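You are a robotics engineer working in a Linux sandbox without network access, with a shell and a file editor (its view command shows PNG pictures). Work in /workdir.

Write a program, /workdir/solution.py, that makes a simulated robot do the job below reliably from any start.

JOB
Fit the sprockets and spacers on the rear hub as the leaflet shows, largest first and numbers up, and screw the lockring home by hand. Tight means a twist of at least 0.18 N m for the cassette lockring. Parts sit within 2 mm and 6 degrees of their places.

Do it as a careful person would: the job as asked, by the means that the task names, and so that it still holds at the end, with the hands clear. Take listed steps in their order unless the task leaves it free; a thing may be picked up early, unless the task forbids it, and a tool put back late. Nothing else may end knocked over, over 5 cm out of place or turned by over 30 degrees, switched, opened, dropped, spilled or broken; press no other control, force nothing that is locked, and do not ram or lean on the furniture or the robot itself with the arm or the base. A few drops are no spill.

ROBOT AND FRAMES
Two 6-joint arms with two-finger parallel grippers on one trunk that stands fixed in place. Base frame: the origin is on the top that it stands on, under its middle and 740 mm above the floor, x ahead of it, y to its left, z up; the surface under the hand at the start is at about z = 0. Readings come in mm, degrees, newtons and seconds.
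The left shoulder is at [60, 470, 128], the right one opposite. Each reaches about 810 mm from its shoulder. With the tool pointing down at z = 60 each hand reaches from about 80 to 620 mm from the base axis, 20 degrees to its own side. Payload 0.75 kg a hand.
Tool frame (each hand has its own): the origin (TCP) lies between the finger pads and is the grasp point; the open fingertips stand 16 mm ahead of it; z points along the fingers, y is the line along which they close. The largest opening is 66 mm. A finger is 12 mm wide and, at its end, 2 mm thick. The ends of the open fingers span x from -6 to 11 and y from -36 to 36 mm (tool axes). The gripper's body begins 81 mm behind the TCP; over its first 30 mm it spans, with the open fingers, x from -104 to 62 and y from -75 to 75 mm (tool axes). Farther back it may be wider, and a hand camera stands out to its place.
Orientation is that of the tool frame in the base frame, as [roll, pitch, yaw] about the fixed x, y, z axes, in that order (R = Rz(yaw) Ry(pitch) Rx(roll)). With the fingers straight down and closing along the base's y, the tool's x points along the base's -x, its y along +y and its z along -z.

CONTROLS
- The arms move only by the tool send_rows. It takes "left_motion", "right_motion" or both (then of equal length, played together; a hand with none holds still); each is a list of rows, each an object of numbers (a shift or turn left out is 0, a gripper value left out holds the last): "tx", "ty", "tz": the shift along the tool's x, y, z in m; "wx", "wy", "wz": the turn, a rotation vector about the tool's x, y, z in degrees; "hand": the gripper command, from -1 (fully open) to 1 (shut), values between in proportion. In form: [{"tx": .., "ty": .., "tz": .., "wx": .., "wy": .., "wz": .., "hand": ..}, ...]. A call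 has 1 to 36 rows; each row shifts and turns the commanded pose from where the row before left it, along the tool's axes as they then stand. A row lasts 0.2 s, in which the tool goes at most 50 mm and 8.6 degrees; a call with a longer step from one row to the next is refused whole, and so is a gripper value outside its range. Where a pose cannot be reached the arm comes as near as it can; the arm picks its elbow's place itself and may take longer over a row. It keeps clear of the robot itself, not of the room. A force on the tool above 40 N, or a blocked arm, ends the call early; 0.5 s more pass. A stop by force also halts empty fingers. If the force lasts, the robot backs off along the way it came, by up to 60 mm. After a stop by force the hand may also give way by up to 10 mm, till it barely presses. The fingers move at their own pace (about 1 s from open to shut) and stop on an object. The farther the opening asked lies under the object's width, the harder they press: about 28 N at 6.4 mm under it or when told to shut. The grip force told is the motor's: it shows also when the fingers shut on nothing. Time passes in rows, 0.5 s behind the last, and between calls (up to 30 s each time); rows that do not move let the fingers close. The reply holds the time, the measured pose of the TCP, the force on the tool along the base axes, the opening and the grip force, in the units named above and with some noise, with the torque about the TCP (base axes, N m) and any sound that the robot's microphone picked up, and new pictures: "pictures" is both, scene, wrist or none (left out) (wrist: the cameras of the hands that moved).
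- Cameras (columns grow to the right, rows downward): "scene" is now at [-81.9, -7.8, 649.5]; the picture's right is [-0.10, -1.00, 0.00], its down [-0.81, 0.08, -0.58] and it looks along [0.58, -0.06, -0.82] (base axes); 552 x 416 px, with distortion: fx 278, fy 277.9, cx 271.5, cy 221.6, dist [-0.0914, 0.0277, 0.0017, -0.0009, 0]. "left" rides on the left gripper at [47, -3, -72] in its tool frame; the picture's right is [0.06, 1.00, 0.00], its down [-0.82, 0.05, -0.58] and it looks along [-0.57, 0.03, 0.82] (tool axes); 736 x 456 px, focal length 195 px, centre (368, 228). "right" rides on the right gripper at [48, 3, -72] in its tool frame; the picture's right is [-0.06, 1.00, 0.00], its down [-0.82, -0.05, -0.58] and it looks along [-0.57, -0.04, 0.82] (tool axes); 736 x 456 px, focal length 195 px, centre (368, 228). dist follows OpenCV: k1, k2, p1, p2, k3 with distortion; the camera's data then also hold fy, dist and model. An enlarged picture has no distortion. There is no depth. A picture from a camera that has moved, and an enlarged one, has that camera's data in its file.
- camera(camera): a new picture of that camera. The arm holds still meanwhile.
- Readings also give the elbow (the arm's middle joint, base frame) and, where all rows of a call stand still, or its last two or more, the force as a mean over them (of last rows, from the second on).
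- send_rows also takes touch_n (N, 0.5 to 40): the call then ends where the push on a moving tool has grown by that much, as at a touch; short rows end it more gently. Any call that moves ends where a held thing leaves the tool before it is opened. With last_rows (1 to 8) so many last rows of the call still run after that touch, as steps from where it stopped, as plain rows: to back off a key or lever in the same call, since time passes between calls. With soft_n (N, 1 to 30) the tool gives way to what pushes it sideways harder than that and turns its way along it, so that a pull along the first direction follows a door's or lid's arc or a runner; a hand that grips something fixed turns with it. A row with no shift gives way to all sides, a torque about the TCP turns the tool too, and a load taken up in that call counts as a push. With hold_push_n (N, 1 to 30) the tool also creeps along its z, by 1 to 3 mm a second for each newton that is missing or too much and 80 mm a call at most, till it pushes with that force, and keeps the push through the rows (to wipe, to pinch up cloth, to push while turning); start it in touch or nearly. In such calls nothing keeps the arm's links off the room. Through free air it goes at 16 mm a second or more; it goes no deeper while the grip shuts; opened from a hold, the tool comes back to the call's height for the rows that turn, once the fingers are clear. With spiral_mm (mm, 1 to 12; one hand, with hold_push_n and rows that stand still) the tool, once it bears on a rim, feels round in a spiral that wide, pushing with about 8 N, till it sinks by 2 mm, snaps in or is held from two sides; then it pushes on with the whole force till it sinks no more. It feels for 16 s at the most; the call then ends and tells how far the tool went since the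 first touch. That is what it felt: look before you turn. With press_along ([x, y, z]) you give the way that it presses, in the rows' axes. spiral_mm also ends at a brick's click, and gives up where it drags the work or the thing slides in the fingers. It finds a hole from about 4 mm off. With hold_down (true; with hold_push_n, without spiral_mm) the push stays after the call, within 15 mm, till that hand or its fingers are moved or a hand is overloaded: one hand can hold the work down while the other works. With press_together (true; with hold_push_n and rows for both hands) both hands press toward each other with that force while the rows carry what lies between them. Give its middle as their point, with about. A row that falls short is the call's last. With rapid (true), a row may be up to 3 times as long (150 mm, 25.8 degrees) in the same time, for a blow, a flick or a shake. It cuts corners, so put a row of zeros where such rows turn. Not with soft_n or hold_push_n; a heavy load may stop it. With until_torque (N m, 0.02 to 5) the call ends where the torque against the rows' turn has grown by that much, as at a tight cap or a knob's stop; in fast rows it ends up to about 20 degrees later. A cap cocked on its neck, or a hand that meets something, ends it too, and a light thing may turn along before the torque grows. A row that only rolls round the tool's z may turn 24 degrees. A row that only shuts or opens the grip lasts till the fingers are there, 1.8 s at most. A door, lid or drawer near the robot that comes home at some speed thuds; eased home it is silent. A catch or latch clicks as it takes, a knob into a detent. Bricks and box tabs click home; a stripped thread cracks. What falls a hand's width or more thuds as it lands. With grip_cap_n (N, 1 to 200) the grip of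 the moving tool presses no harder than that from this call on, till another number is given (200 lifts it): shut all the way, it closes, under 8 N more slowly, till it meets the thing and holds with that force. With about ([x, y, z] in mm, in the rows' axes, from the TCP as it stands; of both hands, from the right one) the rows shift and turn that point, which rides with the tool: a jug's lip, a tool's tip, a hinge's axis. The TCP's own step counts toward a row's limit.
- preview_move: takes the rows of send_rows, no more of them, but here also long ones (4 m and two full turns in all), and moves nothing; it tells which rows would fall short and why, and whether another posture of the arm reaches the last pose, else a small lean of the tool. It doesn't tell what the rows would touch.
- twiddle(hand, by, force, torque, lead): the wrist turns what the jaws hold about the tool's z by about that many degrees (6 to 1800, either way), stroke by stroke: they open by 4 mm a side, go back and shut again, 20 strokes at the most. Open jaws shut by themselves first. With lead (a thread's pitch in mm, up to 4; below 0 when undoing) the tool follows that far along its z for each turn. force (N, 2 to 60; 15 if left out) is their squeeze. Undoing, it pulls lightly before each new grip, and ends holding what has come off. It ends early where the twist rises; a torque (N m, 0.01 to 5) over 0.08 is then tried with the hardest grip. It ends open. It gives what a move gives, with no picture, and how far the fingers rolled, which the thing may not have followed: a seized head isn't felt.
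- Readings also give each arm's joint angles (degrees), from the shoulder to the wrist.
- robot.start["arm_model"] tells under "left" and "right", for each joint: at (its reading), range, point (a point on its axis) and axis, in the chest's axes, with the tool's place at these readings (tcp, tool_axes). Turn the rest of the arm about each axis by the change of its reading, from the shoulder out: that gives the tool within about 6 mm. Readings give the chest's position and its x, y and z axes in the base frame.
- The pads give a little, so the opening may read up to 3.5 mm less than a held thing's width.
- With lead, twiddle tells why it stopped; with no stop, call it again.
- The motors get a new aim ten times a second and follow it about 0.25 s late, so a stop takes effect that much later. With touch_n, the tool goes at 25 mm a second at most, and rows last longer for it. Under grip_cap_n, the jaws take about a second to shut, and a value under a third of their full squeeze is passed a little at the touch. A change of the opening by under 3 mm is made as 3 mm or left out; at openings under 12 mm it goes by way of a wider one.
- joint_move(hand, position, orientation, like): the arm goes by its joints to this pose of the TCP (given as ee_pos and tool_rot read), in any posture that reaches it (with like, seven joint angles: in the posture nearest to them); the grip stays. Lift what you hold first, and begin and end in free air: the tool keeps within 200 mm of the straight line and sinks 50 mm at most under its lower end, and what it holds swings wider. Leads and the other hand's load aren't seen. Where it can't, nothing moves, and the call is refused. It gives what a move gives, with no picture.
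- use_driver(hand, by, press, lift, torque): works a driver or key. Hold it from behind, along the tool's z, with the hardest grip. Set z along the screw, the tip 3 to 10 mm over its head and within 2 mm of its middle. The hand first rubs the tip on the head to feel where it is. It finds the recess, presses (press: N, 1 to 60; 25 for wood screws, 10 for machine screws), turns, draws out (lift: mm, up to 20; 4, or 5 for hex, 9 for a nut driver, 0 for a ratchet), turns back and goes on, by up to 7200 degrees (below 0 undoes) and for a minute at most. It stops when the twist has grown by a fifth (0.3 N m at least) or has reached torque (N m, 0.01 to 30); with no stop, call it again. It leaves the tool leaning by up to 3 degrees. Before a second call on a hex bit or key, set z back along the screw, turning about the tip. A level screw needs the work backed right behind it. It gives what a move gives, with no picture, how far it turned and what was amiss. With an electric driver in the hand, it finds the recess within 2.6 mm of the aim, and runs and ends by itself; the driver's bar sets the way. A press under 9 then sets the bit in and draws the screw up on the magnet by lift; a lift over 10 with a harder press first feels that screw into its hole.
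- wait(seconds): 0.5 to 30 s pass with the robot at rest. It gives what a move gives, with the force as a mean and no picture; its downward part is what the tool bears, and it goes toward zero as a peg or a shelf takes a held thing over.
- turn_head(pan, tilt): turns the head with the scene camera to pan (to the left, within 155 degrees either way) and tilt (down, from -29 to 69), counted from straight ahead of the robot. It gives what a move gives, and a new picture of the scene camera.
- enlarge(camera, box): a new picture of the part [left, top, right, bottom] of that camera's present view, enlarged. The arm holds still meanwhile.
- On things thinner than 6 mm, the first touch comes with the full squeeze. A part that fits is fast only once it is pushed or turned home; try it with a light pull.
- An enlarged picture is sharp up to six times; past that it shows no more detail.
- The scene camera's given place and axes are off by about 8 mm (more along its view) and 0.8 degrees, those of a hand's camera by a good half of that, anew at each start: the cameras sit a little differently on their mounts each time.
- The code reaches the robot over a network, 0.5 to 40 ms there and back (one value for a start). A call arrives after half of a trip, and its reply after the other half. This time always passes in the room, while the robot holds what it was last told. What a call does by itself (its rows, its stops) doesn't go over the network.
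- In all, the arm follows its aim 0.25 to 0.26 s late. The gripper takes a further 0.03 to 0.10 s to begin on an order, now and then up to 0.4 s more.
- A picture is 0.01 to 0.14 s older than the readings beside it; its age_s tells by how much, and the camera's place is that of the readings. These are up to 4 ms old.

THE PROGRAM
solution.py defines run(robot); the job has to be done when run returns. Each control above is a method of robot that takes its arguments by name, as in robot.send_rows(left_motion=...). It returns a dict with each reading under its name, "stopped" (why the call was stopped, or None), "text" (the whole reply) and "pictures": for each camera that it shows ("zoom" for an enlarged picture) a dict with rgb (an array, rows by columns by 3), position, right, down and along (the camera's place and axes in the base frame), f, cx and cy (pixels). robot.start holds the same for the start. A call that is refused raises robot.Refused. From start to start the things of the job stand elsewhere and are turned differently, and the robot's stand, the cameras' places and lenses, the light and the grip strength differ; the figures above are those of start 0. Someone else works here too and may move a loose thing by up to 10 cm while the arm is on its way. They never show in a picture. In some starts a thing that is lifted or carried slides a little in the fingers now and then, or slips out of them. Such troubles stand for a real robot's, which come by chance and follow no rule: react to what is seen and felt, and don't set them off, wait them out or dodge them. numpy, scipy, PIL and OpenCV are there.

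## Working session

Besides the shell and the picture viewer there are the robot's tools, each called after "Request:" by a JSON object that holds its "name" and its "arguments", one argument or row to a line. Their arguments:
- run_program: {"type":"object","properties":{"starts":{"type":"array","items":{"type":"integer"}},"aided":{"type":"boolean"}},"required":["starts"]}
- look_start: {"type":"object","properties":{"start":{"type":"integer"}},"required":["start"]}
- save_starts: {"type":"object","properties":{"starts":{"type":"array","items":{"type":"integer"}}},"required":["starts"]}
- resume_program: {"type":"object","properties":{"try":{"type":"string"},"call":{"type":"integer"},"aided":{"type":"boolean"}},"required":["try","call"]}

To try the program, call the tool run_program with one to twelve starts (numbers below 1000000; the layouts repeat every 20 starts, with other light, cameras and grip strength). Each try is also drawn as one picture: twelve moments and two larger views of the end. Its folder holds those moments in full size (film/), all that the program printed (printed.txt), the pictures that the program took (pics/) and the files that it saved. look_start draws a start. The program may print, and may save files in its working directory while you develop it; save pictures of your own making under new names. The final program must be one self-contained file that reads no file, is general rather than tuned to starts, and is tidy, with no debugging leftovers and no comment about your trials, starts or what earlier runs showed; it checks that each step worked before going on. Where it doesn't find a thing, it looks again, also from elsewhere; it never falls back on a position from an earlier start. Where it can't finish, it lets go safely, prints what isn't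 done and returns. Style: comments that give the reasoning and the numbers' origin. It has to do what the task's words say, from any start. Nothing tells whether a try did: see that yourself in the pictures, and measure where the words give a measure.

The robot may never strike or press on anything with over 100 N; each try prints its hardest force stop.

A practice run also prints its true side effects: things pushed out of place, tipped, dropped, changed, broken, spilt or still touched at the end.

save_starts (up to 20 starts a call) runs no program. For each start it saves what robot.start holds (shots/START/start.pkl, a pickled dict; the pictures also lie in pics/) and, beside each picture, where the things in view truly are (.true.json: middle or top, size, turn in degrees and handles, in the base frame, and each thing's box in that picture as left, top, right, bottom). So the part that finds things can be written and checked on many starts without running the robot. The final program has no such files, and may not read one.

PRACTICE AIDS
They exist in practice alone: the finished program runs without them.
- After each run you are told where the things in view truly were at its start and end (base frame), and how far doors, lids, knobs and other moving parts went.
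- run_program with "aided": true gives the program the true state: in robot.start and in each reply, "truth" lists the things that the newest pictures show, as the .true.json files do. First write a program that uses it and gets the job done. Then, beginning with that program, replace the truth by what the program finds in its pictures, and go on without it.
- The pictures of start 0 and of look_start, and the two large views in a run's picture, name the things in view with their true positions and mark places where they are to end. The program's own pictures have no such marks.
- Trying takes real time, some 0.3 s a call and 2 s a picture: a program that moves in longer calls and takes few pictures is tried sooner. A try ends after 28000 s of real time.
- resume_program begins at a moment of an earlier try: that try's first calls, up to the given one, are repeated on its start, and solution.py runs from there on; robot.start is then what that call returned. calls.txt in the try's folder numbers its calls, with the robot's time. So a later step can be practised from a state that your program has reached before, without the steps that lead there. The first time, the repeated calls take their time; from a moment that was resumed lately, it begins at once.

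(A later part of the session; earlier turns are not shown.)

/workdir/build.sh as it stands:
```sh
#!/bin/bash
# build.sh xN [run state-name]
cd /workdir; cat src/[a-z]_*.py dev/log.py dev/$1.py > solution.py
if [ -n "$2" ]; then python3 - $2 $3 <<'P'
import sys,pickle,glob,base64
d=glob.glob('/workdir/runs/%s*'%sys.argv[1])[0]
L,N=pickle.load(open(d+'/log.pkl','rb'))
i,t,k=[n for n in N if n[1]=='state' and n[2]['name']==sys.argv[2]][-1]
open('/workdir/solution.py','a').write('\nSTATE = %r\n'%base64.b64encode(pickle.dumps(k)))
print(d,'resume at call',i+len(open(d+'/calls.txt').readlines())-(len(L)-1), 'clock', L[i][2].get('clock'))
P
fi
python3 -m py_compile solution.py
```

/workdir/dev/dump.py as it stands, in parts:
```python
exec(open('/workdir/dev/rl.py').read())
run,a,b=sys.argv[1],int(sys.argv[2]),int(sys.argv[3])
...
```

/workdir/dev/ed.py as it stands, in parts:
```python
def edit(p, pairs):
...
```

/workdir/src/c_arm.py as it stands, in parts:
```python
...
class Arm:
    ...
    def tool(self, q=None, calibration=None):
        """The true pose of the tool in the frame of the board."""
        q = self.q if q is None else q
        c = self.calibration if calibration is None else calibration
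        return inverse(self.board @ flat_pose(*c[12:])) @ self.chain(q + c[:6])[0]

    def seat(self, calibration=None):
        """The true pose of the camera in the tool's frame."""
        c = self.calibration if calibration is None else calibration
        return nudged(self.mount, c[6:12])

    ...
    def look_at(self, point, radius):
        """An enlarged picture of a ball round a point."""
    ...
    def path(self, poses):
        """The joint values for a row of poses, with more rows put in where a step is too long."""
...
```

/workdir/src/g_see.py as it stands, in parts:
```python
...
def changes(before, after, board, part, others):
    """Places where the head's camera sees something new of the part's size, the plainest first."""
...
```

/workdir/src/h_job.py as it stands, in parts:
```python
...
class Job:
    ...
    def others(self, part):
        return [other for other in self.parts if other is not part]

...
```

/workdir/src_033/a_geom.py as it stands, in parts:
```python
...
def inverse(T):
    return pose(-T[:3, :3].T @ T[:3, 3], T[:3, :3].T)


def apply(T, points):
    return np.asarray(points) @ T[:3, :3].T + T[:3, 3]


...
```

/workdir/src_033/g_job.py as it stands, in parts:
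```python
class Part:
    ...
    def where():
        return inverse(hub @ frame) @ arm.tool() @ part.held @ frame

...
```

```bash
cd /workdir && cat src/g_see.py; sed -n 1,290p src/h_job.py
```

```text
# ---------------------------------------------------------------------------
# Seeing the parts.  A right fit finds 50 to 95 % of its edge points, a wrong one under 40.
# ---------------------------------------------------------------------------

REACHES = (3, 2, 1.2, 0.7, 0.4, 0.4)


def apart(A, B):
    """The level distance between two poses, or between a stack of poses and one."""
    return np.linalg.norm(A[..., :2, 3] - B[:2, 3], axis=-1)


def likeliest(view, shape, poses, slack, count=1):
    """The poses that score best, with a slack in mm."""
    pixels = max(1.0, slack * view.scale(poses[len(poses) // 2, :3, 3]))
    return poses[np.argsort(-view.score(shape, poses, pixels))[:count]]


def scattered(centre, doubt, count):
    """Motions that scatter a thing at random round the pose `centre`."""
    twists = np.random.default_rng(0).normal(size=(count, 6)) * doubt
    poses = np.tile(np.eye(4), (count, 1, 1))
    poses[:, :3, :3], poses[:, :3, 3] = Rotation.from_rotvec(twists[:, 3:]).as_matrix(), twists[:, :3]
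    return centre @ poses @ inverse(centre)


def best_of(fits):
    return max(fits, key=lambda fit: fit.found)


def see_hub(view, hub):
    """The hub's place, if its nut shows: the vise slides by a millimetre or so in its frame."""
    shifts = np.arange(-2.4, 2.5, 0.3)
    start, = likeliest(view, NUT, np.array([flat_pose(x, y, 0) @ hub for x in shifts for y in shifts]), 0.0)
    fit = Fit([(view, NUT)], start, spread((0.5, 0.5, 0.1), (0.01, 0.01, 1)), (0.4, 0.3))
    note(view, NUT, fit, 'hub')  # dbg
    return flat_pose(*fit.pose[:2, 3], HUB_TOP) if fit.share > 0.35 else hub


def see_at_home(view, part):
    """Fit a part that lies level in its place, give or take its play on the peg."""
    shifts = np.arange(-4, 4.1)
    turns = yaw_of(part.pose) + np.arange(-9, 10, 3) * DEG if part.teeth else (0.0,)
    poses = np.array([part.home @ flat_pose(x, y, 0, a) for x in shifts for y in shifts for a in turns])
    start, = likeliest(view, part.shape, poses, 0.6)
    return Fit([(view, part.shape)], start, spread((3, 3, 0.7), (0.5, 0.5, 5)), REACHES[2:])


def see_on_hub(view, part, hub):
    """Fit a part that sits level on the hub, at any height.  The hub fills the bore, so that is left out."""
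    shape = part.shape if part.name == "lockring" else part.shape[:-1]
    # A toothed outline is easily mistaken for those under it, so it is only tried on the hub's axis.
    shifts = (0.0,) if part.teeth else np.arange(-2, 2.1, 0.5)
    poses = np.array([flat_pose(x, y, z - HUB_TOP) @ hub
                      for x in shifts for y in shifts for z in np.arange(part.seat - 1, HUB_TOP + 2)])
    return best_of(Fit([(view, shape)], start, spread((1, 1, 3), 3), REACHES[2:])
                   for start in likeliest(view, shape, poses, 0.3, 3))


def see_in_hand(view, part, guess, pad):
    """Fit a held part, which may have slid, or swung about the finger pads."""
    def fit_from(start):
        return Fit([(view, part.shape)], start, spread(3, 6), REACHES)
    near = fit_from(guess)
    if near.share > 0.7:
        return near
    starts = list(likeliest(view, part.shape, scattered(pad, spread((2, 1, 2), (6, 8, 3)), 4000) @ guess, 0.8, 5))
    if part.teeth:
        starts += [guess @ flat_pose(0, 0, 0, a * DEG) for a in (-16, -12, -8, -4, 4, 8, 12, 16)]
    other = best_of(map(fit_from, starts))
    # A ring looks much the same at the mirrored tilt, so another pose must be clearly better.
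    return other if other.found > 1.2 * near.found else near


def see_anyhow(view, part, poses):
    """Fit a part at any tilt and turn, from the likeliest of many rough poses."""
    def fit_from(start, shape):
        return Fit([(view, shape)], start, spread(5, 10), REACHES)
    fits = []
    for start in likeliest(view, part.rough, poses, 3.2, 8):
        start = Fit([(view, part.rough if part.teeth else part.shape)], start, spread(6, 12), (5, 4, 3)).pose
        if part.teeth:
            turns = np.array([flat_pose(0, 0, 0, a * DEG) for a in np.arange(0, 54, 1.5)])
            start, = likeliest(view, part.shape[:-1], start @ turns, 1.0)
        fits.append(fit_from(start, part.shape))
    fit = best_of(fits)
    if part.teeth:
        # The teeth fit at every pitch; the nine notches of the bore tell which is right.
        turns = np.array([flat_pose(0, 0, 0, k * 2 * np.pi / part.teeth) for k in range(part.teeth)])
        fits = [fit_from(start, part.shape) for start in likeliest(view, part.shape, fit.pose @ turns, 0.3, 6)]
        # Where the pattern repeats, the part has most likely turned least.
        fit = max(fits, key=lambda fit: fit.found - 2 * abs(wrapped(yaw_of(fit.pose) - yaw_of(part.pose))))
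    return fit


def resting_poses(part, place, span, relief):
    """Poses in which a part may have come to rest round a place: flat, or leaning on something."""
    shifts = np.arange(-span, span + 1, 3.0)
    places = np.stack(np.meshgrid(shifts, shifts, 0.0), -1).reshape(-1, 3) + np.r_[place, 0]
    underside = np.vstack([circle(part.reach - 3, 0, 12).points, circle(BORE + 2, 0, 8).points])
    tilts = [(0, 0)] + [(tilt, way) for tilt in (12, 25, 40) for way in range(0, 360, 45)]
    stacks = []
    for tilt, way in tilts:
        poses = np.tile(pose(axes=turn(np.r_[polar(tilt * DEG, way * DEG), 0])), (len(places), 1, 1))
        points = apply(poses[0], underside)
        poses[:, :3, 3] = places
        poses[:, 2, 3] = np.max(relief.under(places[:, None] + points) - points[:, 2], 1)
        stacks.append(poses)
    # It may also have slid on along the mat, under the rim of another part.
    under = stacks[0].copy()
    under[:, 2, 3] = np.minimum(under[:, 2, 3], BOARD_TOP)
    return stacks + [under]


def changes(before, after, board, part, others):
    """Places where the head's camera sees something new of the part's size, the plainest first."""
    cell = 3.0
    x, y = np.meshgrid(np.arange(-400, 200, cell), np.arange(-550, 550, cell), indexing="ij")
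    z = BOARD_TOP * ((np.abs(x) < BOARD_HALF[0] + 15) & (np.abs(y) < BOARD_HALF[1] + 10))
    (old, was_lit), (new, lit) = (scene_colours(picture, apply(board, np.dstack([x, y, z]))) for picture in (before, after))
    lit = cv2.erode((lit & was_lit).astype(np.uint8), np.ones((5, 5))) > 0
    new = new * np.median(old[lit] / np.maximum(new[lit], 1), 0)
    # The arms do not park exactly alike, so a colour only counts as new if no neighbouring cell had it.
    near = np.ones((3, 3))
    step = np.linalg.norm(new - np.clip(new, cv2.erode(old, near), cv2.dilate(old, near)), axis=-1)
    change = lit * np.clip(step / 30 - 0.25, 0, 1)
    # The hub, the emptied pegs and the parts that have been moved have changed as well.
    for other in others + [part]:
        if apart(other.pose, other.home) > 5 or other is part:
            for place in (other.home,) if other is part else (other.home, other.pose):
                eye = apply(inverse(board), after["position"])
                u, v, _ = eye + (place[:3, 3] - eye) * (eye[2] - BOARD_TOP) / (eye[2] - place[2, 3] - other.thickness / 2)
                change[np.hypot(x - u, y - v) < 1.15 * other.reach + 8] *= 0.15
    size = 2 * int(part.reach / cell + 1) + 1
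    merit = cv2.filter2D(change, -1, cv2.getStructuringElement(cv2.MORPH_ELLIPSE, (size, size)).astype(float))
    places = []
    for _ in range(4):
        at = np.unravel_index(merit.argmax(), merit.shape)
        places.append(np.array([x[at], y[at]]))
        log('   change', places[-1], '%.0f' % merit[at])  # dbg
        merit[np.hypot(x - x[at], y - y[at]) < part.reach + 15] = 0
    return places


# ---------------------------------------------------------------------------
# The job
# ---------------------------------------------------------------------------

class Failure(Exception):
    """The job cannot be finished."""


# A held ring waits so far short of a post's axis, beside it and above it, tilted by so many degrees.
POISED = (-2.8, 0, 9, 7)


def steps(corners, counts):
    """The rows of a path through these corners, with so many rows from each to the next."""
    corners = np.array(corners, float)
    return np.vstack([np.linspace(a, b, n + 1)[1:] for a, b, n in zip(corners, corners[1:], counts)])


class Job:
    def __init__(self, robot):
        self.robot = robot
        self.arms = {side: Arm(robot, side) for side in ("right", "left")}
        self.arm = None  # the one at work
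        self.parts = cassette()
        self.hub = flat_pose(*HUB_PLACE, HUB_TOP)
        self.board = self.laid_out = None  # its pose in the base frame, and a picture of it

    def use(self, side):
        """Go on with this arm, the other one standing aside."""
        if self.arm and self.arm.side != side:
            park(self.arm)
        self.arm = self.arms.get(side)

    def others(self, part):
        return [other for other in self.parts if other is not part]

    def relief(self, part):
        return Relief(self.others(part), self.board)

    # Finding things

    def scene(self):
        """A picture of the table with both arms out of the way."""
        self.use(None)
        return self.robot.camera(camera="scene")["pictures"]["scene"]

    def survey(self, picture=None):
        """Find the board with the head's camera, then calibrate both hands against it."""
        for pan, tilt in ((0, 55), (0, 45), (25, 55), (-25, 55), (0, 65)):
            picture = picture or self.robot.turn_head(pan=pan, tilt=tilt)["pictures"]["scene"]
            merit, board = find_board(picture)
            picture = None
            # The board scores 0.6 to 0.9, as the arms hide more or less of it.
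            if merit < 0.45:
                continue
            for arm in self.arms.values():
                arm.board = board
                park(arm, False)
            known = []
            for arm in self.arms.values():
                known.append(calibrate(arm))
                park(arm)
            if all(known):
                self.arm, self.board = None, board
                self.laid_out = self.scene()
                return
        raise Failure("the work board is not found")

    def find(self, part):
        """See where a part is: first where it should be, then all over the board and round it."""
        if apart(part.pose, self.hub) < 60 and self.look_on_hub(part):
            return
        if apart(part.pose, part.home) < 15 and self.look_at_home(part):
            return
        picture = self.scene()
        merit, board = find_board(picture)
        if merit > 0.45 and (apart(board, self.board) > 12 or abs(yaw_of(board) - yaw_of(self.board)) > 5 * DEG):
            self.survey(picture)  # the board itself has been shifted
            if self.look_at_home(part):
                return
        # Where the head's camera sees a change; then where it cannot: round the hub and under other parts.
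        places = [(place, 33) for place in changes(self.laid_out, picture, self.board, part, self.others(part))]
        sweep = [np.array([x, y]) for x in (-80, 70) for y in (-220, -110, 0, 110, 220)]
        places += [(place, 84) for place in sorted(sweep, key=lambda place: np.linalg.norm(place - part.pose[:2, 3]))]
        if not any(self.search(part, place, span) for place, span in places):
            raise Failure("the %s is not found" % part.name)

    def hover(self, part, place):
        """Look at a place from just over it, with the hand set to take the part there."""
        self.use(part.side)
        place = flat_pose(*place[:3, 3], yaw_of(part.pose))
        travel(self.arm, part.grip.at(place, self.headings(part, place)[0], 0, 28), hand=hand_for(part.grip.open))
        return self.arm.look_at(apply(place, UP * part.thickness), part.reach + 12)

    def look_at_home(self, part):
        view = self.hover(part, part.home)
        fit = see_at_home(view, part)
        note(view, part.shape, fit, 'located')  # dbg
        if fit.share > 0.62:
            part.pose = flat_pose(*fit.pose[:2, 3], part.home[2, 3], yaw_of(fit.pose))
            return True
        return self.accept(part, view, scattered(part.home, spread((5, 5, 2), (7, 7, 0)), 4000) @ part.home)

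    def look_on_hub(self, part):
        view = self.hover(part, self.hub)
        self.hub = see_hub(view, self.hub)
        fit = see_on_hub(view, part, self.hub)
        note(view, part.shape, fit, 'SEATED', part.seat)  # dbg
        if fit.share > 0.4 and (fit.share > 0.7 or fit.pose[2, 3] < part.seat + 2):
            part.pose = fit.pose
            return True
        return self.accept(part, view, scattered(self.hub, spread((4, 4, 4), (9, 9, 0)), 6000) @ self.hub)

    def accept(self, part, view, poses):
        """Take the part to be near one of these poses, if it shows there and is not one of its likes."""
        fit = see_anyhow(view, part, poses)
        note(view, part.shape, fit, 'anyhow', truth(part))  # dbg
        mistaken = any(np.linalg.norm((fit.pose - other.pose)[:3, 3]) < (2.5 if apart(other.pose, self.hub) < 5 else 12)
                       for other in self.others(part))
        if fit.share < 0.5 or mistaken or not -6 < fit.pose[2, 3] < HUB_TOP + 15:
            return False
        part.pose = fit.pose
        return True

    def overlook(self, place, sides):
        """Bring a hand's camera high over a place, or as near to that as an arm gets.  True if one does."""
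        for share, side in ((share, side) for share in (1, 0.8, 0.6) for side in sides):
            arm = self.arms[side]

            def poses(heading):
                # Leaning this little, the camera sees what is right below it clear of the fingers.
                axes = hand_axes(heading, 10 * DEG, True)
                return [pose(np.r_[share * place, 285] - axes @ arm.mount[:3, 3], axes)]
            try:
                heading = heading_for(arm, poses, azimuth(arm, place) if share == 1 else np.arctan2(*place[::-1]))
                if Relief([], self.board).clearance(*poses(heading), 66) > 0:
                    self.use(side)
                    travel(arm, *poses(heading), hand=-1.0)
                    return True
            except Trouble:
                pass
        return False

    def search(self, part, place, span):
        """Look for the part within `span` mm of a place."""
        own = part.side if abs(place[1]) < 60 else "left" if place[1] > 0 else "right"
        if not self.overlook(place, sorted(self.arms, key=own.__ne__)):
            return False
        relief = self.relief(part)
        ground = np.r_[place, min(relief.under(place), RIB_TOP)]
        view = self.arm.look_at(ground, span + part.reach + 10)
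        ROBOT.note('overview', cam=view.camera, place=place, span=span, board=self.board, part=part.name, truth=truth(part), others=[p.pose for p in self.parts], hidden=view.hidden > 0)  # dbg
        stacks = resting_poses(part, place, span, relief)
        poses = np.vstack(stacks)
        merit = np.concatenate([view.score(part.rough, stack, 3.2 * view.scale(ground)) for stack in stacks])
        for other in self.others(part):
            merit[apart(poses, other.pose) < 9] = -np.inf
        for _ in range(2):
            best = poses[merit.argmax()]
            near = apart(poses, best) < 12
            if self.accept(part, self.arm.look_at(best[:3, 3], part.reach + 15), poses[near]):
                return True
            merit[near] = -np.inf
        return False

    # Taking and leaving

    def headings(self, part, place):
        """The hand's headings for taking the part at a place and for putting it on the hub."""
        arm, grip = self.arm, part.grip

        def at_place(heading):
            return [grip.at(place, heading), aloft(grip.at(place, heading))]

        def at_hub(heading):
            hold = Hold(grip, np.eye(4), heading)
            return [hold.over(self.hub, 0, 0, -7, 0), hold.over(self.hub, 0, 0, 24, 9)]
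        if part.name == "lockring":
            # With the wrist near one end of its range, so that a whole stroke lies ahead.
            return (azimuth(arm, HUB_PLACE) + 75 * DEG,) * 2
        # The arm gives most evenly when it slides the part at this angle to its own plane.
        preferred = azimuth(arm, HUB_PLACE) + arm.sign * 36 * DEG
        if part.teeth:
            turned = yaw_of(place)
            second = heading_for(arm, lambda heading: at_place(heading + turned) + at_hub(heading), preferred)
            return second + turned, second
        second = heading_for(arm, at_hub, preferred)
        # At -8 degrees the fingers pass between the ribs that carry a spacer.
        return second if apart(place, self.hub) < 15 else heading_for(arm, at_place, -8 * DEG), second

    def take(self, part, grip, heading):
        """Come down on the part and shut the fingers."""
        arm = self.arm

        def at(ahead, above):
            return grip.at(part.pose, heading, ahead, above)
        if grip.wedged:
            settle(arm, at(7, 22), 1.0, 3)
            settle(arm, at(7, 0), 1.2, 1.2)
            arm.through([at(ahead, 0) for ahead in np.linspace(6, -2.5, 8)])
        else:
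            settle(arm, at(0, 11), 1.0, 3)
            settle(arm, at(0, 0), 1.2, 1.0)
        arm.grip(0)
        part.hold = Hold(grip, part.pose, heading)
        part.hold.ring = inverse(arm.tool()) @ part.pose

    def watch(self, part):
        """See that the part is still in the fingers, and how it lies there."""
        arm, hold = self.arm, part.hold
        if not self.holds(part):
            raise Trouble("the fingers are not holding the %s" % part.name)
        guess = arm.tool() @ hold.ring
        view = arm.look_at(guess[:3, 3], part.reach + 8)
        fit = see_in_hand(view, part, guess, arm.tool() @ pose(hold.grip.pad))
        note(view, part.shape, fit, 'held', 'moved', twist_between(guess, fit.pose) / spread(1, 1), arm.opening)  # dbg
        if fit.share > 0.45:
            spin = 0.0 if part.teeth else yaw_of(inverse(fit.pose) @ guess)
            hold.ring = inverse(arm.tool()) @ fit.pose @ flat_pose(0, 0, 0, spin)
        return view

    def pick(self, part, heading, fussy):
        """Take the part in its proper grip and lift it.  A doubtful grip is given up before lifting."""
        arm, grip = self.arm, part.grip
        self.take(part, grip, heading)
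        self.watch(part)
        slip = inverse(part.hold.meant) @ part.hold.ring
        log('   grip: depth %.1f tilt %.1f' % (slip[2, 3], tilt_of(slip) / DEG), arm.opening)  # dbg
        # A wedged part squirts out where the fingers have shut more than 0.7 mm farther.
        if grip.wedged and arm.opening < grip.width - 0.7:
            raise Trouble("the %s is not wedged deep enough" % part.name)
        if fussy and not grip.wedged and not (grip.play[0] < slip[2, 3] < grip.play[1] and tilt_of(slip) < 5 * DEG):
            raise Trouble("the %s sits badly in the fingers" % part.name)
        arm.move(raised(arm.tool(), 25), 10)
        rise(arm)
        self.watch(part)
        if fussy and not grip.wedged and (inverse(part.hold.meant) @ part.hold.ring)[2, 3] < grip.play[0] - 1:
            raise Trouble("the %s has slid down in the fingers" % part.name)

    def let_go(self, part):
        arm, hold = self.arm, part.hold
        part.pose, part.hold = arm.tool() @ hold.ring, None
        arm.relax()
        arm.grip(min(hold.grip.width + 8, 66))
        if hold.grip.wedged:
            arm.move(pose(turn(UP * (yaw_of(part.pose) + hold.bearing)) @ [8, 0, 0]) @ arm.tool(), 10)
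        arm.move(raised(arm.tool(), 25), 10)
        if hold.grip.wedged:
            # The fingers cannot open any wider, so it may have stayed wedged between them.
            guess = arm.tool() @ hold.ring
            fit = Fit([(arm.look_at(guess[:3, 3], part.reach + 8), part.shape)], guess, spread(3, 6), REACHES)
            log('  wedged still? %.2f' % fit.share)  # dbg
            if fit.share > 0.5:
                part.hold = hold
                arm.grip(0)
                raise Trouble("the %s sticks in the fingers" % part.name)

    def rest_for(self, part, arm, hold, relief):
        """A pose on top of its peg (for the lockring, on the mat) that the hand can bring the part to, or None."""
        place = np.r_[part.home[:2, 3], PEG_TOP if part.home[2, 3] == RIB_TOP else BOARD_TOP]
        for heading in (-8,) if part.teeth else sorted(range(-188, 172, 30), key=abs):
            post = part.post(place, heading * DEG - hold.bearing)
            tool = hold.over(post, 0, 0, 0, 0)
            if (relief.clearance(tool, hold.grip.width + 8) > -1
                    and reaches(arm, [tool, aloft(hold.over(post, 0, 0, 0, 7))], 3 * DEG)):
                return post
        return None

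    def put_back(self, part):
        """Set the held part down in its own place."""
        arm, hold = self.arm, part.hold
        post, swung = self.rest_for(part, arm, hold, self.relief(part)), False
        if post is None:
            # It has swung too far in the fingers to be levelled; setting it down swings it back.
            hold.ring, swung = pose(hold.ring[:3, 3], hold.meant[:3, :3]), True
            post = self.rest_for(part, arm, hold, self.relief(part))
        if post is None:
            raise Trouble("the %s cannot be brought back" % part.name)
        travel(arm, hold.over(post, 0, 0, 25, 0))
        if not swung:
            self.watch(part)
        if post[2, 3] == PEG_TOP:
            arm.move(hold.over(post, *POISED), 5)
            self.slide_on(part, post)
        else:
            arm.move(hold.over(post, 0, 0, 6, 0), 5)
            arm.through([hold.over(post, 0, 0, above, 0) for above in np.linspace(5, -2, 6)])
        log('  put back', fmt(hold.against(post, arm.tool())))  # dbg
```

```bash
cd /workdir && sed -n 290,600p src/h_job.py; cat dev/log.py dev/none.py dev/x19.py dev/ed.py
```

```text
        log('  put back', fmt(hold.against(post, arm.tool())))  # dbg
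        self.let_go(part)

    def stray_grip(self, part):
        """The arm, grip and heading that clear the surroundings best and let the part be brought home."""
        relief = self.relief(part)

        def merit(grip, heading):
            clear = min(relief.clearance(grip.at(part.pose, heading, 0, above), grip.open) for above in (0, 10, 25))
            return min(clear, 1.0) - tilt_of(grip.at(part.pose, heading) @ pose(axes=np.diag([1, -1, -1])))
        choices = [(merit(grip, heading), grip, heading) for grip in part.stray_grips() for heading in np.arange(0, 360, 15) * DEG]
        for worth, grip, heading in sorted(choices, key=lambda choice: -choice[0]):
            for side in sorted(self.arms, key=part.side.__ne__):
                arm, goal = self.arms[side], grip.at(part.pose, heading)
                if (worth > -4 and reaches(arm, [goal, aloft(grip.at(part.pose, heading, 0, 30))], 5 * DEG)
                        and self.rest_for(part, arm, Hold(grip, part.pose, heading), relief) is not None):
                    log('  stray grip', side, fmt(grip.tool), 'heading %.0f merit %.1f' % (heading / DEG, worth))  # dbg
                    return arm, grip, heading
        raise Failure("the %s lies where the hand cannot take it" % part.name)

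    def fetch(self, part):
        """Bring a part that has strayed back to its place, where it can be taken in the proper grip."""
        for _ in range(3):
            arm, grip, heading = self.stray_grip(part)
            self.use(arm.side)
            travel(arm, grip.at(part.pose, heading, 0, 30), hand=hand_for(grip.open))
            before = part.pose
            poses = scattered(before, spread(3, (10, 10, 0)), 4000) @ before
            if not self.accept(part, arm.look_at(before[:3, 3], part.reach + 12), poses):
                raise Trouble("the %s is not where it seemed to be" % part.name)
            change = inverse(before) @ part.pose
            if np.linalg.norm(change[:3, 3]) < 4 and tilt_of(change) < 6 * DEG:
                break
        self.take(part, grip, heading)
        log('  taken', arm.opening, arm.force, fmt(inverse(grip.at(part.pose, heading)) @ arm.tool()))  # dbg
        arm.move(grip.at(part.pose, heading, 0, 25), 10)
        self.watch(part)
        self.put_back(part)

    def free(self, part):
        """After a step has broken off, get the hand empty without letting the part fall, and rise."""
        for careful in (True, True, False):
            try:
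                if part.hold and careful and self.holds(part):
                    self.watch(part)
                    height = (self.arm.tool() @ part.hold.ring)[2, 3]
                    if height > part.hold.taken_at + 6 and not self.hangs_on_hub(part):
                        self.put_back(part)
                if part.hold:
                    self.let_go(part)
                if self.arm:
                    rise(self.arm)
                return
            except Trouble as trouble:
                log('  free:', trouble)  # dbg
        raise Failure("the hand does not come free")

    def holds(self, part):
        width = part.hold.grip.width
        return abs(self.arm.opening - width) < min(4.0, 0.6 * width)

    def hangs_on_hub(self, part):
        held = self.arm.tool() @ part.hold.ring
        return apart(held, self.hub) < 3 and held[2, 3] < HUB_TOP + 2

    # Putting parts on the hub

    def slide_on(self, part, post):
        """Work the held part, poised over a post, down onto it.

        The bore has but tenths of a millimetre of play on the hub, less than the arm can aim for.
        So the part comes down tilted and short of the axis, and is slid on until the low side of
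        its bore nests against the post and it sinks.  Then it is levelled and stirred down.
        """
        arm, hold, command = self.arm, part.hold, POISED

        def press(corners, counts):
            nonlocal command
            arm.through([hold.over(post, *row) for row in steps([command] + corners, counts)])
            command = corners[-1]
            log('  press ', fmt(hold.against(post, arm.tool())), np.array(command))  # dbg
            return hold.against(post, arm.tool())[:3, 3]
        x, y, z = press([(POISED[0], 0, -4, 7)], [7])
        # Friction holds the part 2 to 4 mm behind the command, so each push makes up for the last.
        ahead, across = -0.8, 0.0
        for tilt in (7, 6, 4.5, 3, 1.5):
            if z < -2.5 or x > 1.5:
                break
            ahead = min(ahead + max(0.6 - x, 0.8), 6.5)
            across = np.clip(across - 1.2 * (y - np.clip(y, -0.4, 0.4)), -3, 3)
            x, y, z = press([(ahead, across, -4, tilt)], [6 if tilt == 7 else 4])
        for stir in (1, 2.5):
            x, y = np.clip((x, y), -1, 1)
            x, y, z = press([(x + 1, y, -6, 0), (x, y + stir, -6.5, 0), (x - stir, y, -7, 0), (x, y - stir, -7, 0), (x, y, -7, 0)],
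                            [4, 3, 3, 3, 2])
            if z < -2.5:
                break

    def thread(self, part, heading):
        """Get the held part over the top of the hub."""
        arm, hold = self.arm, part.hold

        def post():
            return part.post(self.hub[:3, 3], heading - hold.bearing)
        travel(arm, hold.over(post(), POISED[0], 0, 24, POISED[3]))
        for _ in range(5):
            log('  attempt ')  # dbg
            arm.move(hold.over(post(), *POISED), 5)
            self.hub = see_hub(self.watch(part), self.hub)
            self.slide_on(part, post())
            self.watch(part)
            where = hold.against(post(), arm.tool())
            if where[2, 3] < -1.7:
                log('  on', fmt(where))  # dbg
                return
            if hold.grip.side and tilt_of(where) > 3.5 * DEG and np.linalg.norm(where[:2, 3]) < 1.5:
                log('  cocked', fmt(where))  # dbg
                return  # it is cocked on the hub; pulling would strip it from the fingers, pressing frees it
            self.lift_off(part)
            if tilt_of(inverse(hold.meant) @ hold.ring) > 15 * DEG:
                break
        arm.move(raised(arm.tool(), 10), 10)
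        raise Trouble("the %s does not go on" % part.name)

    def lift_off(self, part):
        """Lift the held part off the hub's top, rocking it if it has caught there."""
        arm, hold = self.arm, part.hold
        for rock in (0, 2, 3):
            start = arm.tool() @ hold.ring
            arm.through([raised(start, 12 * t) @ pose(axes=turn(np.r_[polar(rock * DEG, 12 * t), 0])) @ inverse(hold.ring)
                         for t in np.linspace(0.1, 1, 10)])
            if (arm.tool() @ hold.ring)[2, 3] > HUB_TOP + 3:
                return
            self.watch(part)
        raise Trouble("the %s sticks on the hub" % part.name)

    def press_home(self, part):
        """Press down a part that hangs on the hub, with a fingertip on either side and one on its high side."""
        self.use(part.side)
        arm = self.arm
        opening = np.clip(2 * part.radius - 12, 36.5, 62)
        grip = Grip((-4, 0, part.thickness), opening, 10)
        level = flat_pose(*self.hub[:2, 3], part.pose[2, 3])
        heading = azimuth(arm, HUB_PLACE)
        if tilt_of(part.pose) > 2 * DEG:
            heading += wrapped(np.arctan2(part.pose[1, 2], part.pose[0, 2]) + np.pi / 2 - heading, np.pi)
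        heading = heading_for(arm, lambda heading: [grip.at(level, heading, 0, above) for above in (-8, 40)], heading)
        travel(arm, grip.at(level, heading, 0, 20), hand=hand_for(opening))
        settle(arm, grip.at(level, heading, 0, 10), 0.7, 3)
        corners = [(0, 0, 10, 0), (0, 0, -5, 0), (1.5, 0, -7, 5), (0, 1.5, -7, 0), (-1.5, 0, -8, -5), (0, -1.5, -8, 0), (0, 0, -8, 0)]
        arm.through([grip.at(flat_pose(x, y, z) @ level, heading + twist * DEG)
                     for x, y, z, twist in steps(corners, [10, 3, 3, 3, 3, 2])])
        log('  pressed home', tips_of(arm.tool()), arm.force)  # dbg
        arm.move(raised(arm.tool(), 30), 10)

    def fit(self, part):
        """Get a sprocket or spacer onto its seat, from wherever it is."""
        pressed = False
        for attempt in range(14):
            log('== ' if attempt == 0 else '-- ', part.name, truth(part))  # dbg
            try:
                self.find(part)
                on_hub, height = apart(part.pose, self.hub) < 3, part.pose[2, 3]
                if on_hub and height < part.seat + 2 and tilt_of(part.pose) < 4 * DEG:
                    part.pose = flat_pose(*self.hub[:2, 3], part.seat)
                    return
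                if on_hub and (not pressed or height < HUB_TOP - 6):
                    pressed = True
                    self.press_home(part)
                elif self.handy(part):
                    pressed = False
                    self.use(part.side)
                    first, second = self.headings(part, part.pose)
                    travel(self.arm, part.grip.at(part.pose, first, 0, 28), hand=hand_for(part.grip.open))
                    self.pick(part, first, attempt < 3)
                    self.thread(part, second)
                    self.let_go(part)
                else:
                    self.fetch(part)
            except Trouble as trouble:
                log('TROUBLE', trouble)  # dbg
                self.free(part)
        raise Failure("the %s does not get onto its seat" % part.name)

    def handy(self, part):
        """Whether the part lies so that its proper grip can take it."""
        return min(apart(part.pose, self.hub), apart(part.pose, part.home)) < 7 and tilt_of(part.pose) < 12 * DEG

    # The lockring

    def start_ring(self, ring):
        """Set the held lockring on the hub and stir it, pressing, until it is centred in the thread."""
        arm, hold = self.arm, ring.hold
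        post = flat_pose(*self.hub[:3, 3], self.headings(ring, self.hub)[1] - hold.bearing)
        travel(arm, hold.over(post, 0, 0, 5.5, 0))
        self.watch(ring)
        # The wrist turns it about its own axis, so it has to sit square in the fingers.
        if tilt_of(inverse(hold.meant) @ hold.ring) > 5 * DEG:
            raise Trouble("the lockring has slid askew in the fingers")
        settle(arm, hold.over(post, 0, 0, 4, 0), 0.5, 1.5)
        corners = [(0, 0, 4), (0, 0, -4), (1.5, 0, -5), (0, 1.5, -5), (-1.5, 0, -5), (0, -1.5, -5), (0, 0, -5)]
        arm.through([hold.over(post, *row, 0) for row in steps(corners, [14, 2, 2, 2, 2, 2])])
        log('  down ', fmt(hold.against(post, arm.tool())), arm.force)  # dbg

    def stroke(self, ring):
        """Turn the held lockring clockwise as far as the wrist goes, let go and turn back.  True once it is tight."""
        arm, twist = self.arm, 0.0
        start = arm.q[5]
        arm.roll(-160, 5, until_torque=0.15)
        log('  turned ', '%.0f' % ((arm.q[5] - start) / DEG), arm.force, arm.reply['left_moment'], arm.opening)  # dbg
        # The twist as read includes the wrist's own friction, up to 0.1 N m; 0.4 is safely over 0.18.
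        while arm.q[5] > start - 155 * DEG and twist < 0.4 and self.strained < 45:
            if arm.roll(-4, 1, rest=3):
                raise Trouble("the hand was stopped while tightening")
            twist = arm.reply["left_moment"][2]
            self.strained += 4 * (twist > 0.27)
            log('  tight ', '%.0f' % ((arm.q[5] - start) / DEG), arm.reply['left_moment'], arm.opening)  # dbg
        ring.pose, ring.hold = flat_pose(*(arm.tool() @ ring.hold.ring)[:3, 3]), None
        arm.relax()
        arm.grip(50)
        arm.move(raised(arm.tool(), 6), 10)
        arm.roll((start - arm.aim[5]) / DEG, 20)
        return twist >= 0.4 or self.strained >= 45

    def lock(self, ring):
        """Screw the lockring home.  A stroke of 160 degrees takes it 0.47 mm down; it has some 5 mm to go."""
        self.strained, tight, in_view = 0, False, False
        for attempt in range(40):
            log('== ' if attempt == 0 else '-- ', ring.name, truth(ring))  # dbg
            try:
                if not (in_view and self.see_ring(ring)):
                    self.find(ring)
                in_view = False
                caught = apart(ring.pose, self.hub) < 3 and ring.pose[2, 3] < HUB_TOP - 1.2
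                if tight:
                    if caught and ring.pose[2, 3] < ring.seat + 2:
                        return
                    raise Failure("the lockring has gone tight before it is home")
                if not self.handy(ring):
                    self.fetch(ring)
                    continue
                self.use(ring.side)
                heading = self.headings(ring, ring.pose)[0]
                if caught:
                    ring.pose = flat_pose(*ring.pose[:3, 3])
                    travel(self.arm, ring.grip.at(ring.pose, heading, 0, 6), hand=hand_for(50))
                    settle(self.arm, ring.grip.at(ring.pose, heading), 1.0, 1.5)
                    self.arm.grip(0)
                    ring.hold = Hold(ring.grip, ring.pose, heading)
                    log('  grip ', tips_of(self.arm.tool()), self.arm.opening)  # dbg
                    if abs(self.arm.opening - ring.grip.width) > 2:
                        raise Trouble("the fingers have missed the lockring")
                else:
                    travel(self.arm, ring.grip.at(ring.pose, heading, 0, 28), hand=hand_for(ring.grip.open))
                    self.pick(ring, heading, attempt < 3)
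                    self.start_ring(ring)
                tight, in_view = self.stroke(ring), True
            except Trouble as trouble:
                log('TROUBLE', trouble)  # dbg
                self.free(ring)
        raise Failure("the lockring does not get tight")

    def see_ring(self, ring):
        """See the lockring from where a stroke has left the hand."""
        view = self.arm.look_at(self.hub[:3, 3], 35)
        self.hub = see_hub(view, self.hub)
        fit = see_on_hub(view, ring, self.hub)
        note(view, ring.shape, fit, 'ring')  # dbg
        if fit.share > 0.45:
            ring.pose = fit.pose
        return fit.share > 0.45


def whole(robot):
    job = Job(robot)
    *stack, ring = job.parts
    try:
        job.survey(robot.start["pictures"]["scene"])
        for part in stack:
            job.fit(part)
        job.lock(ring)
    finally:
        if job.arm:
            park(job.arm)

import pickle, time, traceback, base64
np.set_printoptions(precision=2, suppress=True, linewidth=170)
class Logged:
    def __init__(s, robot):
        s.r = robot; s.start = robot.start; s.Refused = robot.Refused; s.log = []; s.truth = {}; s.spacers = []; s.hook = None; s.add('start', {}, robot.start); s.notes = []
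    def add(s, name, k, r):
        r = dict(r)
        T = r.get('truth') or []
        for t in T: s.truth[t['name']] = t
        if any('spacer' in t['name'] for t in T): s.spacers = [t for t in T if 'spacer' in t['name']]
        if r.get('pictures'): r['pictures'] = {c: dict(p, rgb=cv2.imencode('.png', np.ascontiguousarray(p['rgb']))[1]) for c, p in r['pictures'].items()}
        s.log.append((name, k, r))
    def __getattr__(s, name):
        def f(**k):
            if s.hook: k = s.hook(name, k)
            r = getattr(s.r, name)(**k); s.add(name, k, r); return r
        return f
    def note(s, kind, **k): s.notes.append((len(s.log) - 1, kind, k))
    def save(s): pickle.dump((s.log, s.notes), open('log.pkl', 'wb'))
def truth(part):
    T = ROBOT.truth
    if 'cassette work board' not in T: return ''
    key = {'17': 'seventeen', '15': 'fifteen', '13': 'thirteen', 'co': 'collared', 'lo': 'lockring', 'sp': 'cluster'}.get(part.name[:2])
    b = np.array(T['cassette work board']['centre']) * [1, 1, 0]
    ts = [t for n, t in T.items() if key in n] if key else ROBOT.spacers
    return 'TRUE ' + ' '.join('(%d %d %d y%d t%d)' % (*(t['centre'] - b), t['yaw'] + 90, t['tilt']) for t in ts)
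def fmt(T): return '[%.2f %.2f %.2f | %.1f %.1f %.1f]' % (*T[:3, 3], *(turn_vector(T @ flat_pose(0, 0, 0, -yaw_of(T)))[:2] / DEG if 0 else turn_vector((T @ flat_pose(0, 0, 0, -yaw_of(T)))[:3, :3])[:2] / DEG), yaw_of(T) / DEG)
LINES = []
def log(*a): LINES.append('%3d ' % (len(ROBOT.log) - 1) + ' '.join(map(str, a)))
def note(view, shape, fit, tag, *more):
    ROBOT.note('fit', cam=view.camera, shape=[(e.points, e.along, e.wall) for e in shape], pose=fit.pose, tag=tag, share=fit.share); log(' %-8s' % tag, fmt(fit.pose), 'sh %.2f' % fit.share, *more)
def run(robot):
    global ROBOT
    ROBOT = r = Logged(robot)
    try: experiment(r); log('DONE')
    except (Trouble, Failure) as e: log('FAILED', e)
    except Exception: log(traceback.format_exc()[-900:])
    finally: r.save(); open('lines.txt', 'w').write('\n'.join(LINES) + '\n'); print(LINES[-1])
def experiment(robot): whole(robot)
def true_pose(part, job):
    job.scene(); return truth(part)
def experiment(robot):
    job = Job(robot); job.survey(robot.start["pictures"]["scene"])
    rng = np.random.default_rng(int(abs(robot.start['left_ee_pos'][0]) * 1000))
    for k in ORDER:
        part = job.parts[k]; log('== ', part.name)
        try:
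            job.find(part)
            first, second = job.headings(part, part.pose)
            travel(job.arm, part.grip.at(part.pose, first, 0, 28), hand=hand_for(part.grip.open))
            job.pick(part, first, False)
            arm, hold = job.arm, part.hold
            goal = hold.over(part.post(job.hub[:3, 3], second - hold.bearing), -2.8, 0, 24, 7)
            path = arm.swing(arm.posture(aloft(goal)))
            def hook(name, kw):
                robot.hook = None
                rows = kw[arm.side + '_motion']; rows[rng.integers(0, max(1, len(rows) - 4))]['hand'] = -1.0
                if part.grip.wedged: rows[0]['tx'] = rows[0]['tx']
                return kw
            robot.hook = hook
            try: arm.go(path)
            except Trouble as t: log('TROUBLE', t)
            if part.grip.wedged and job.holds(part): log('still wedged'); arm.grip(0); job.put_back(part); continue
            part.pose, part.hold = arm.tool() @ hold.ring, None
            log('DROPPED from', fmt(part.pose), true_pose(part, job))
        except Trouble as t:
            log('TROUBLE', t, truth(part)); job.free(part)
        try:
            for n in range(5):
                try:
                    job.find(part); log('FOUND', fmt(part.pose), truth(part))
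                    if apart(part.pose, part.home) < 7 and job.handy(part): log('RECOVERED'); break
                    if apart(part.pose, job.hub) < 3 and part.pose[2, 3] < 148: log('ON HUB'); break
                    job.fetch(part)
                except Trouble as t:
                    log('TROUBLE', t, truth(part)); job.free(part)
        except Failure as f: log('GAVE UP', f, true_pose(part, job))
    job.use(None)
ORDER = (1, 4, 6, 7, 8, 5, 0)
def edit(p, pairs):
    p='/workdir/src/'+p; s=open(p).read()
    for a,b in pairs:
        if isinstance(a,tuple):
            i=s.index(a[0]); j=s.index(a[1],i); s=s[:i]+b+s[j:]
        else:
            assert a in s,(p,a); s=s.replace(a,b)
    open(p,'w').write(s)
```

```bash
cd /workdir && cat > /tmp/e.py <<'P'
import sys; sys.path.insert(0,'/workdir/dev')
from ed import edit
edit('g_see.py',[(("    # The arms do not park exactly alike","    change = lit *"),'''
    def novelty(cells):
        near = np.ones((cells, cells))
        return np.linalg.norm(new - np.clip(new, cv2.erode(old, near), cv2.dilate(old, near)), axis=-1)
    # A colour only counts as new if no cell near by had it.  Beside the board the arms show,
    # and they do not park exactly alike, so there "near by" is wider.
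    step = np.where(z > 0, novelty(3), novelty(13))
''')])
edit('h_job.py',[("""        places = [(place, 33) for place in changes(self.laid_out, picture, self.board, part, self.others(part))]
""","""        places = [(place, 33) for place in changes(self.laid_out, picture, self.board, part, self.others(part))]
        places.insert(1, (part.home[:2, 3], 45))
"""),
("""        view = self.arm.look_at(ground, span + part.reach + 10)
""","""        if apply(inverse(self.arm.tool() @ self.arm.seat()), ground)[2] < 60:
            return False
        view = self.arm.look_at(ground, span + part.reach + 10)
""")])
P
python3 /tmp/e.py && ./build.sh none && cat dev/stat.py
```

```text
import sys,glob,re
for d in sorted(sum([glob.glob(f'/workdir/runs/{r}*') for r in sys.argv[1:]],[])):
    T=open(d+'/lines.txt').read(); out=[]
    for b in T.split('== ')[1:]:
        name=b.split()[0]; mv=[[float(x) for x in m.split()] for m in re.findall(r'moved \[([^\]]*)\]',b.split(' grip: ')[-1])]
        n=b.count(' attempt ')+b.count(' down '); z=re.findall(r' on +\[\S+ \S+ (\S+)',b); g=b.count(' grip: ')
        sl=max([max(map(abs,m[:3])) for m in mv[:2]] or [0])
        out.append('%s:%s%d(%s)%s%s'%(name[:2],'g%d,'%g if g>1 else '',n,z[-1][:4] if z else b.count(' turned '),'!%.1f'%sl if sl>.9 else '','T'*b.count('TROUBLE')))
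    print(d[14:],' '.join(out),T.strip().split('\n')[-1][4:70])
```

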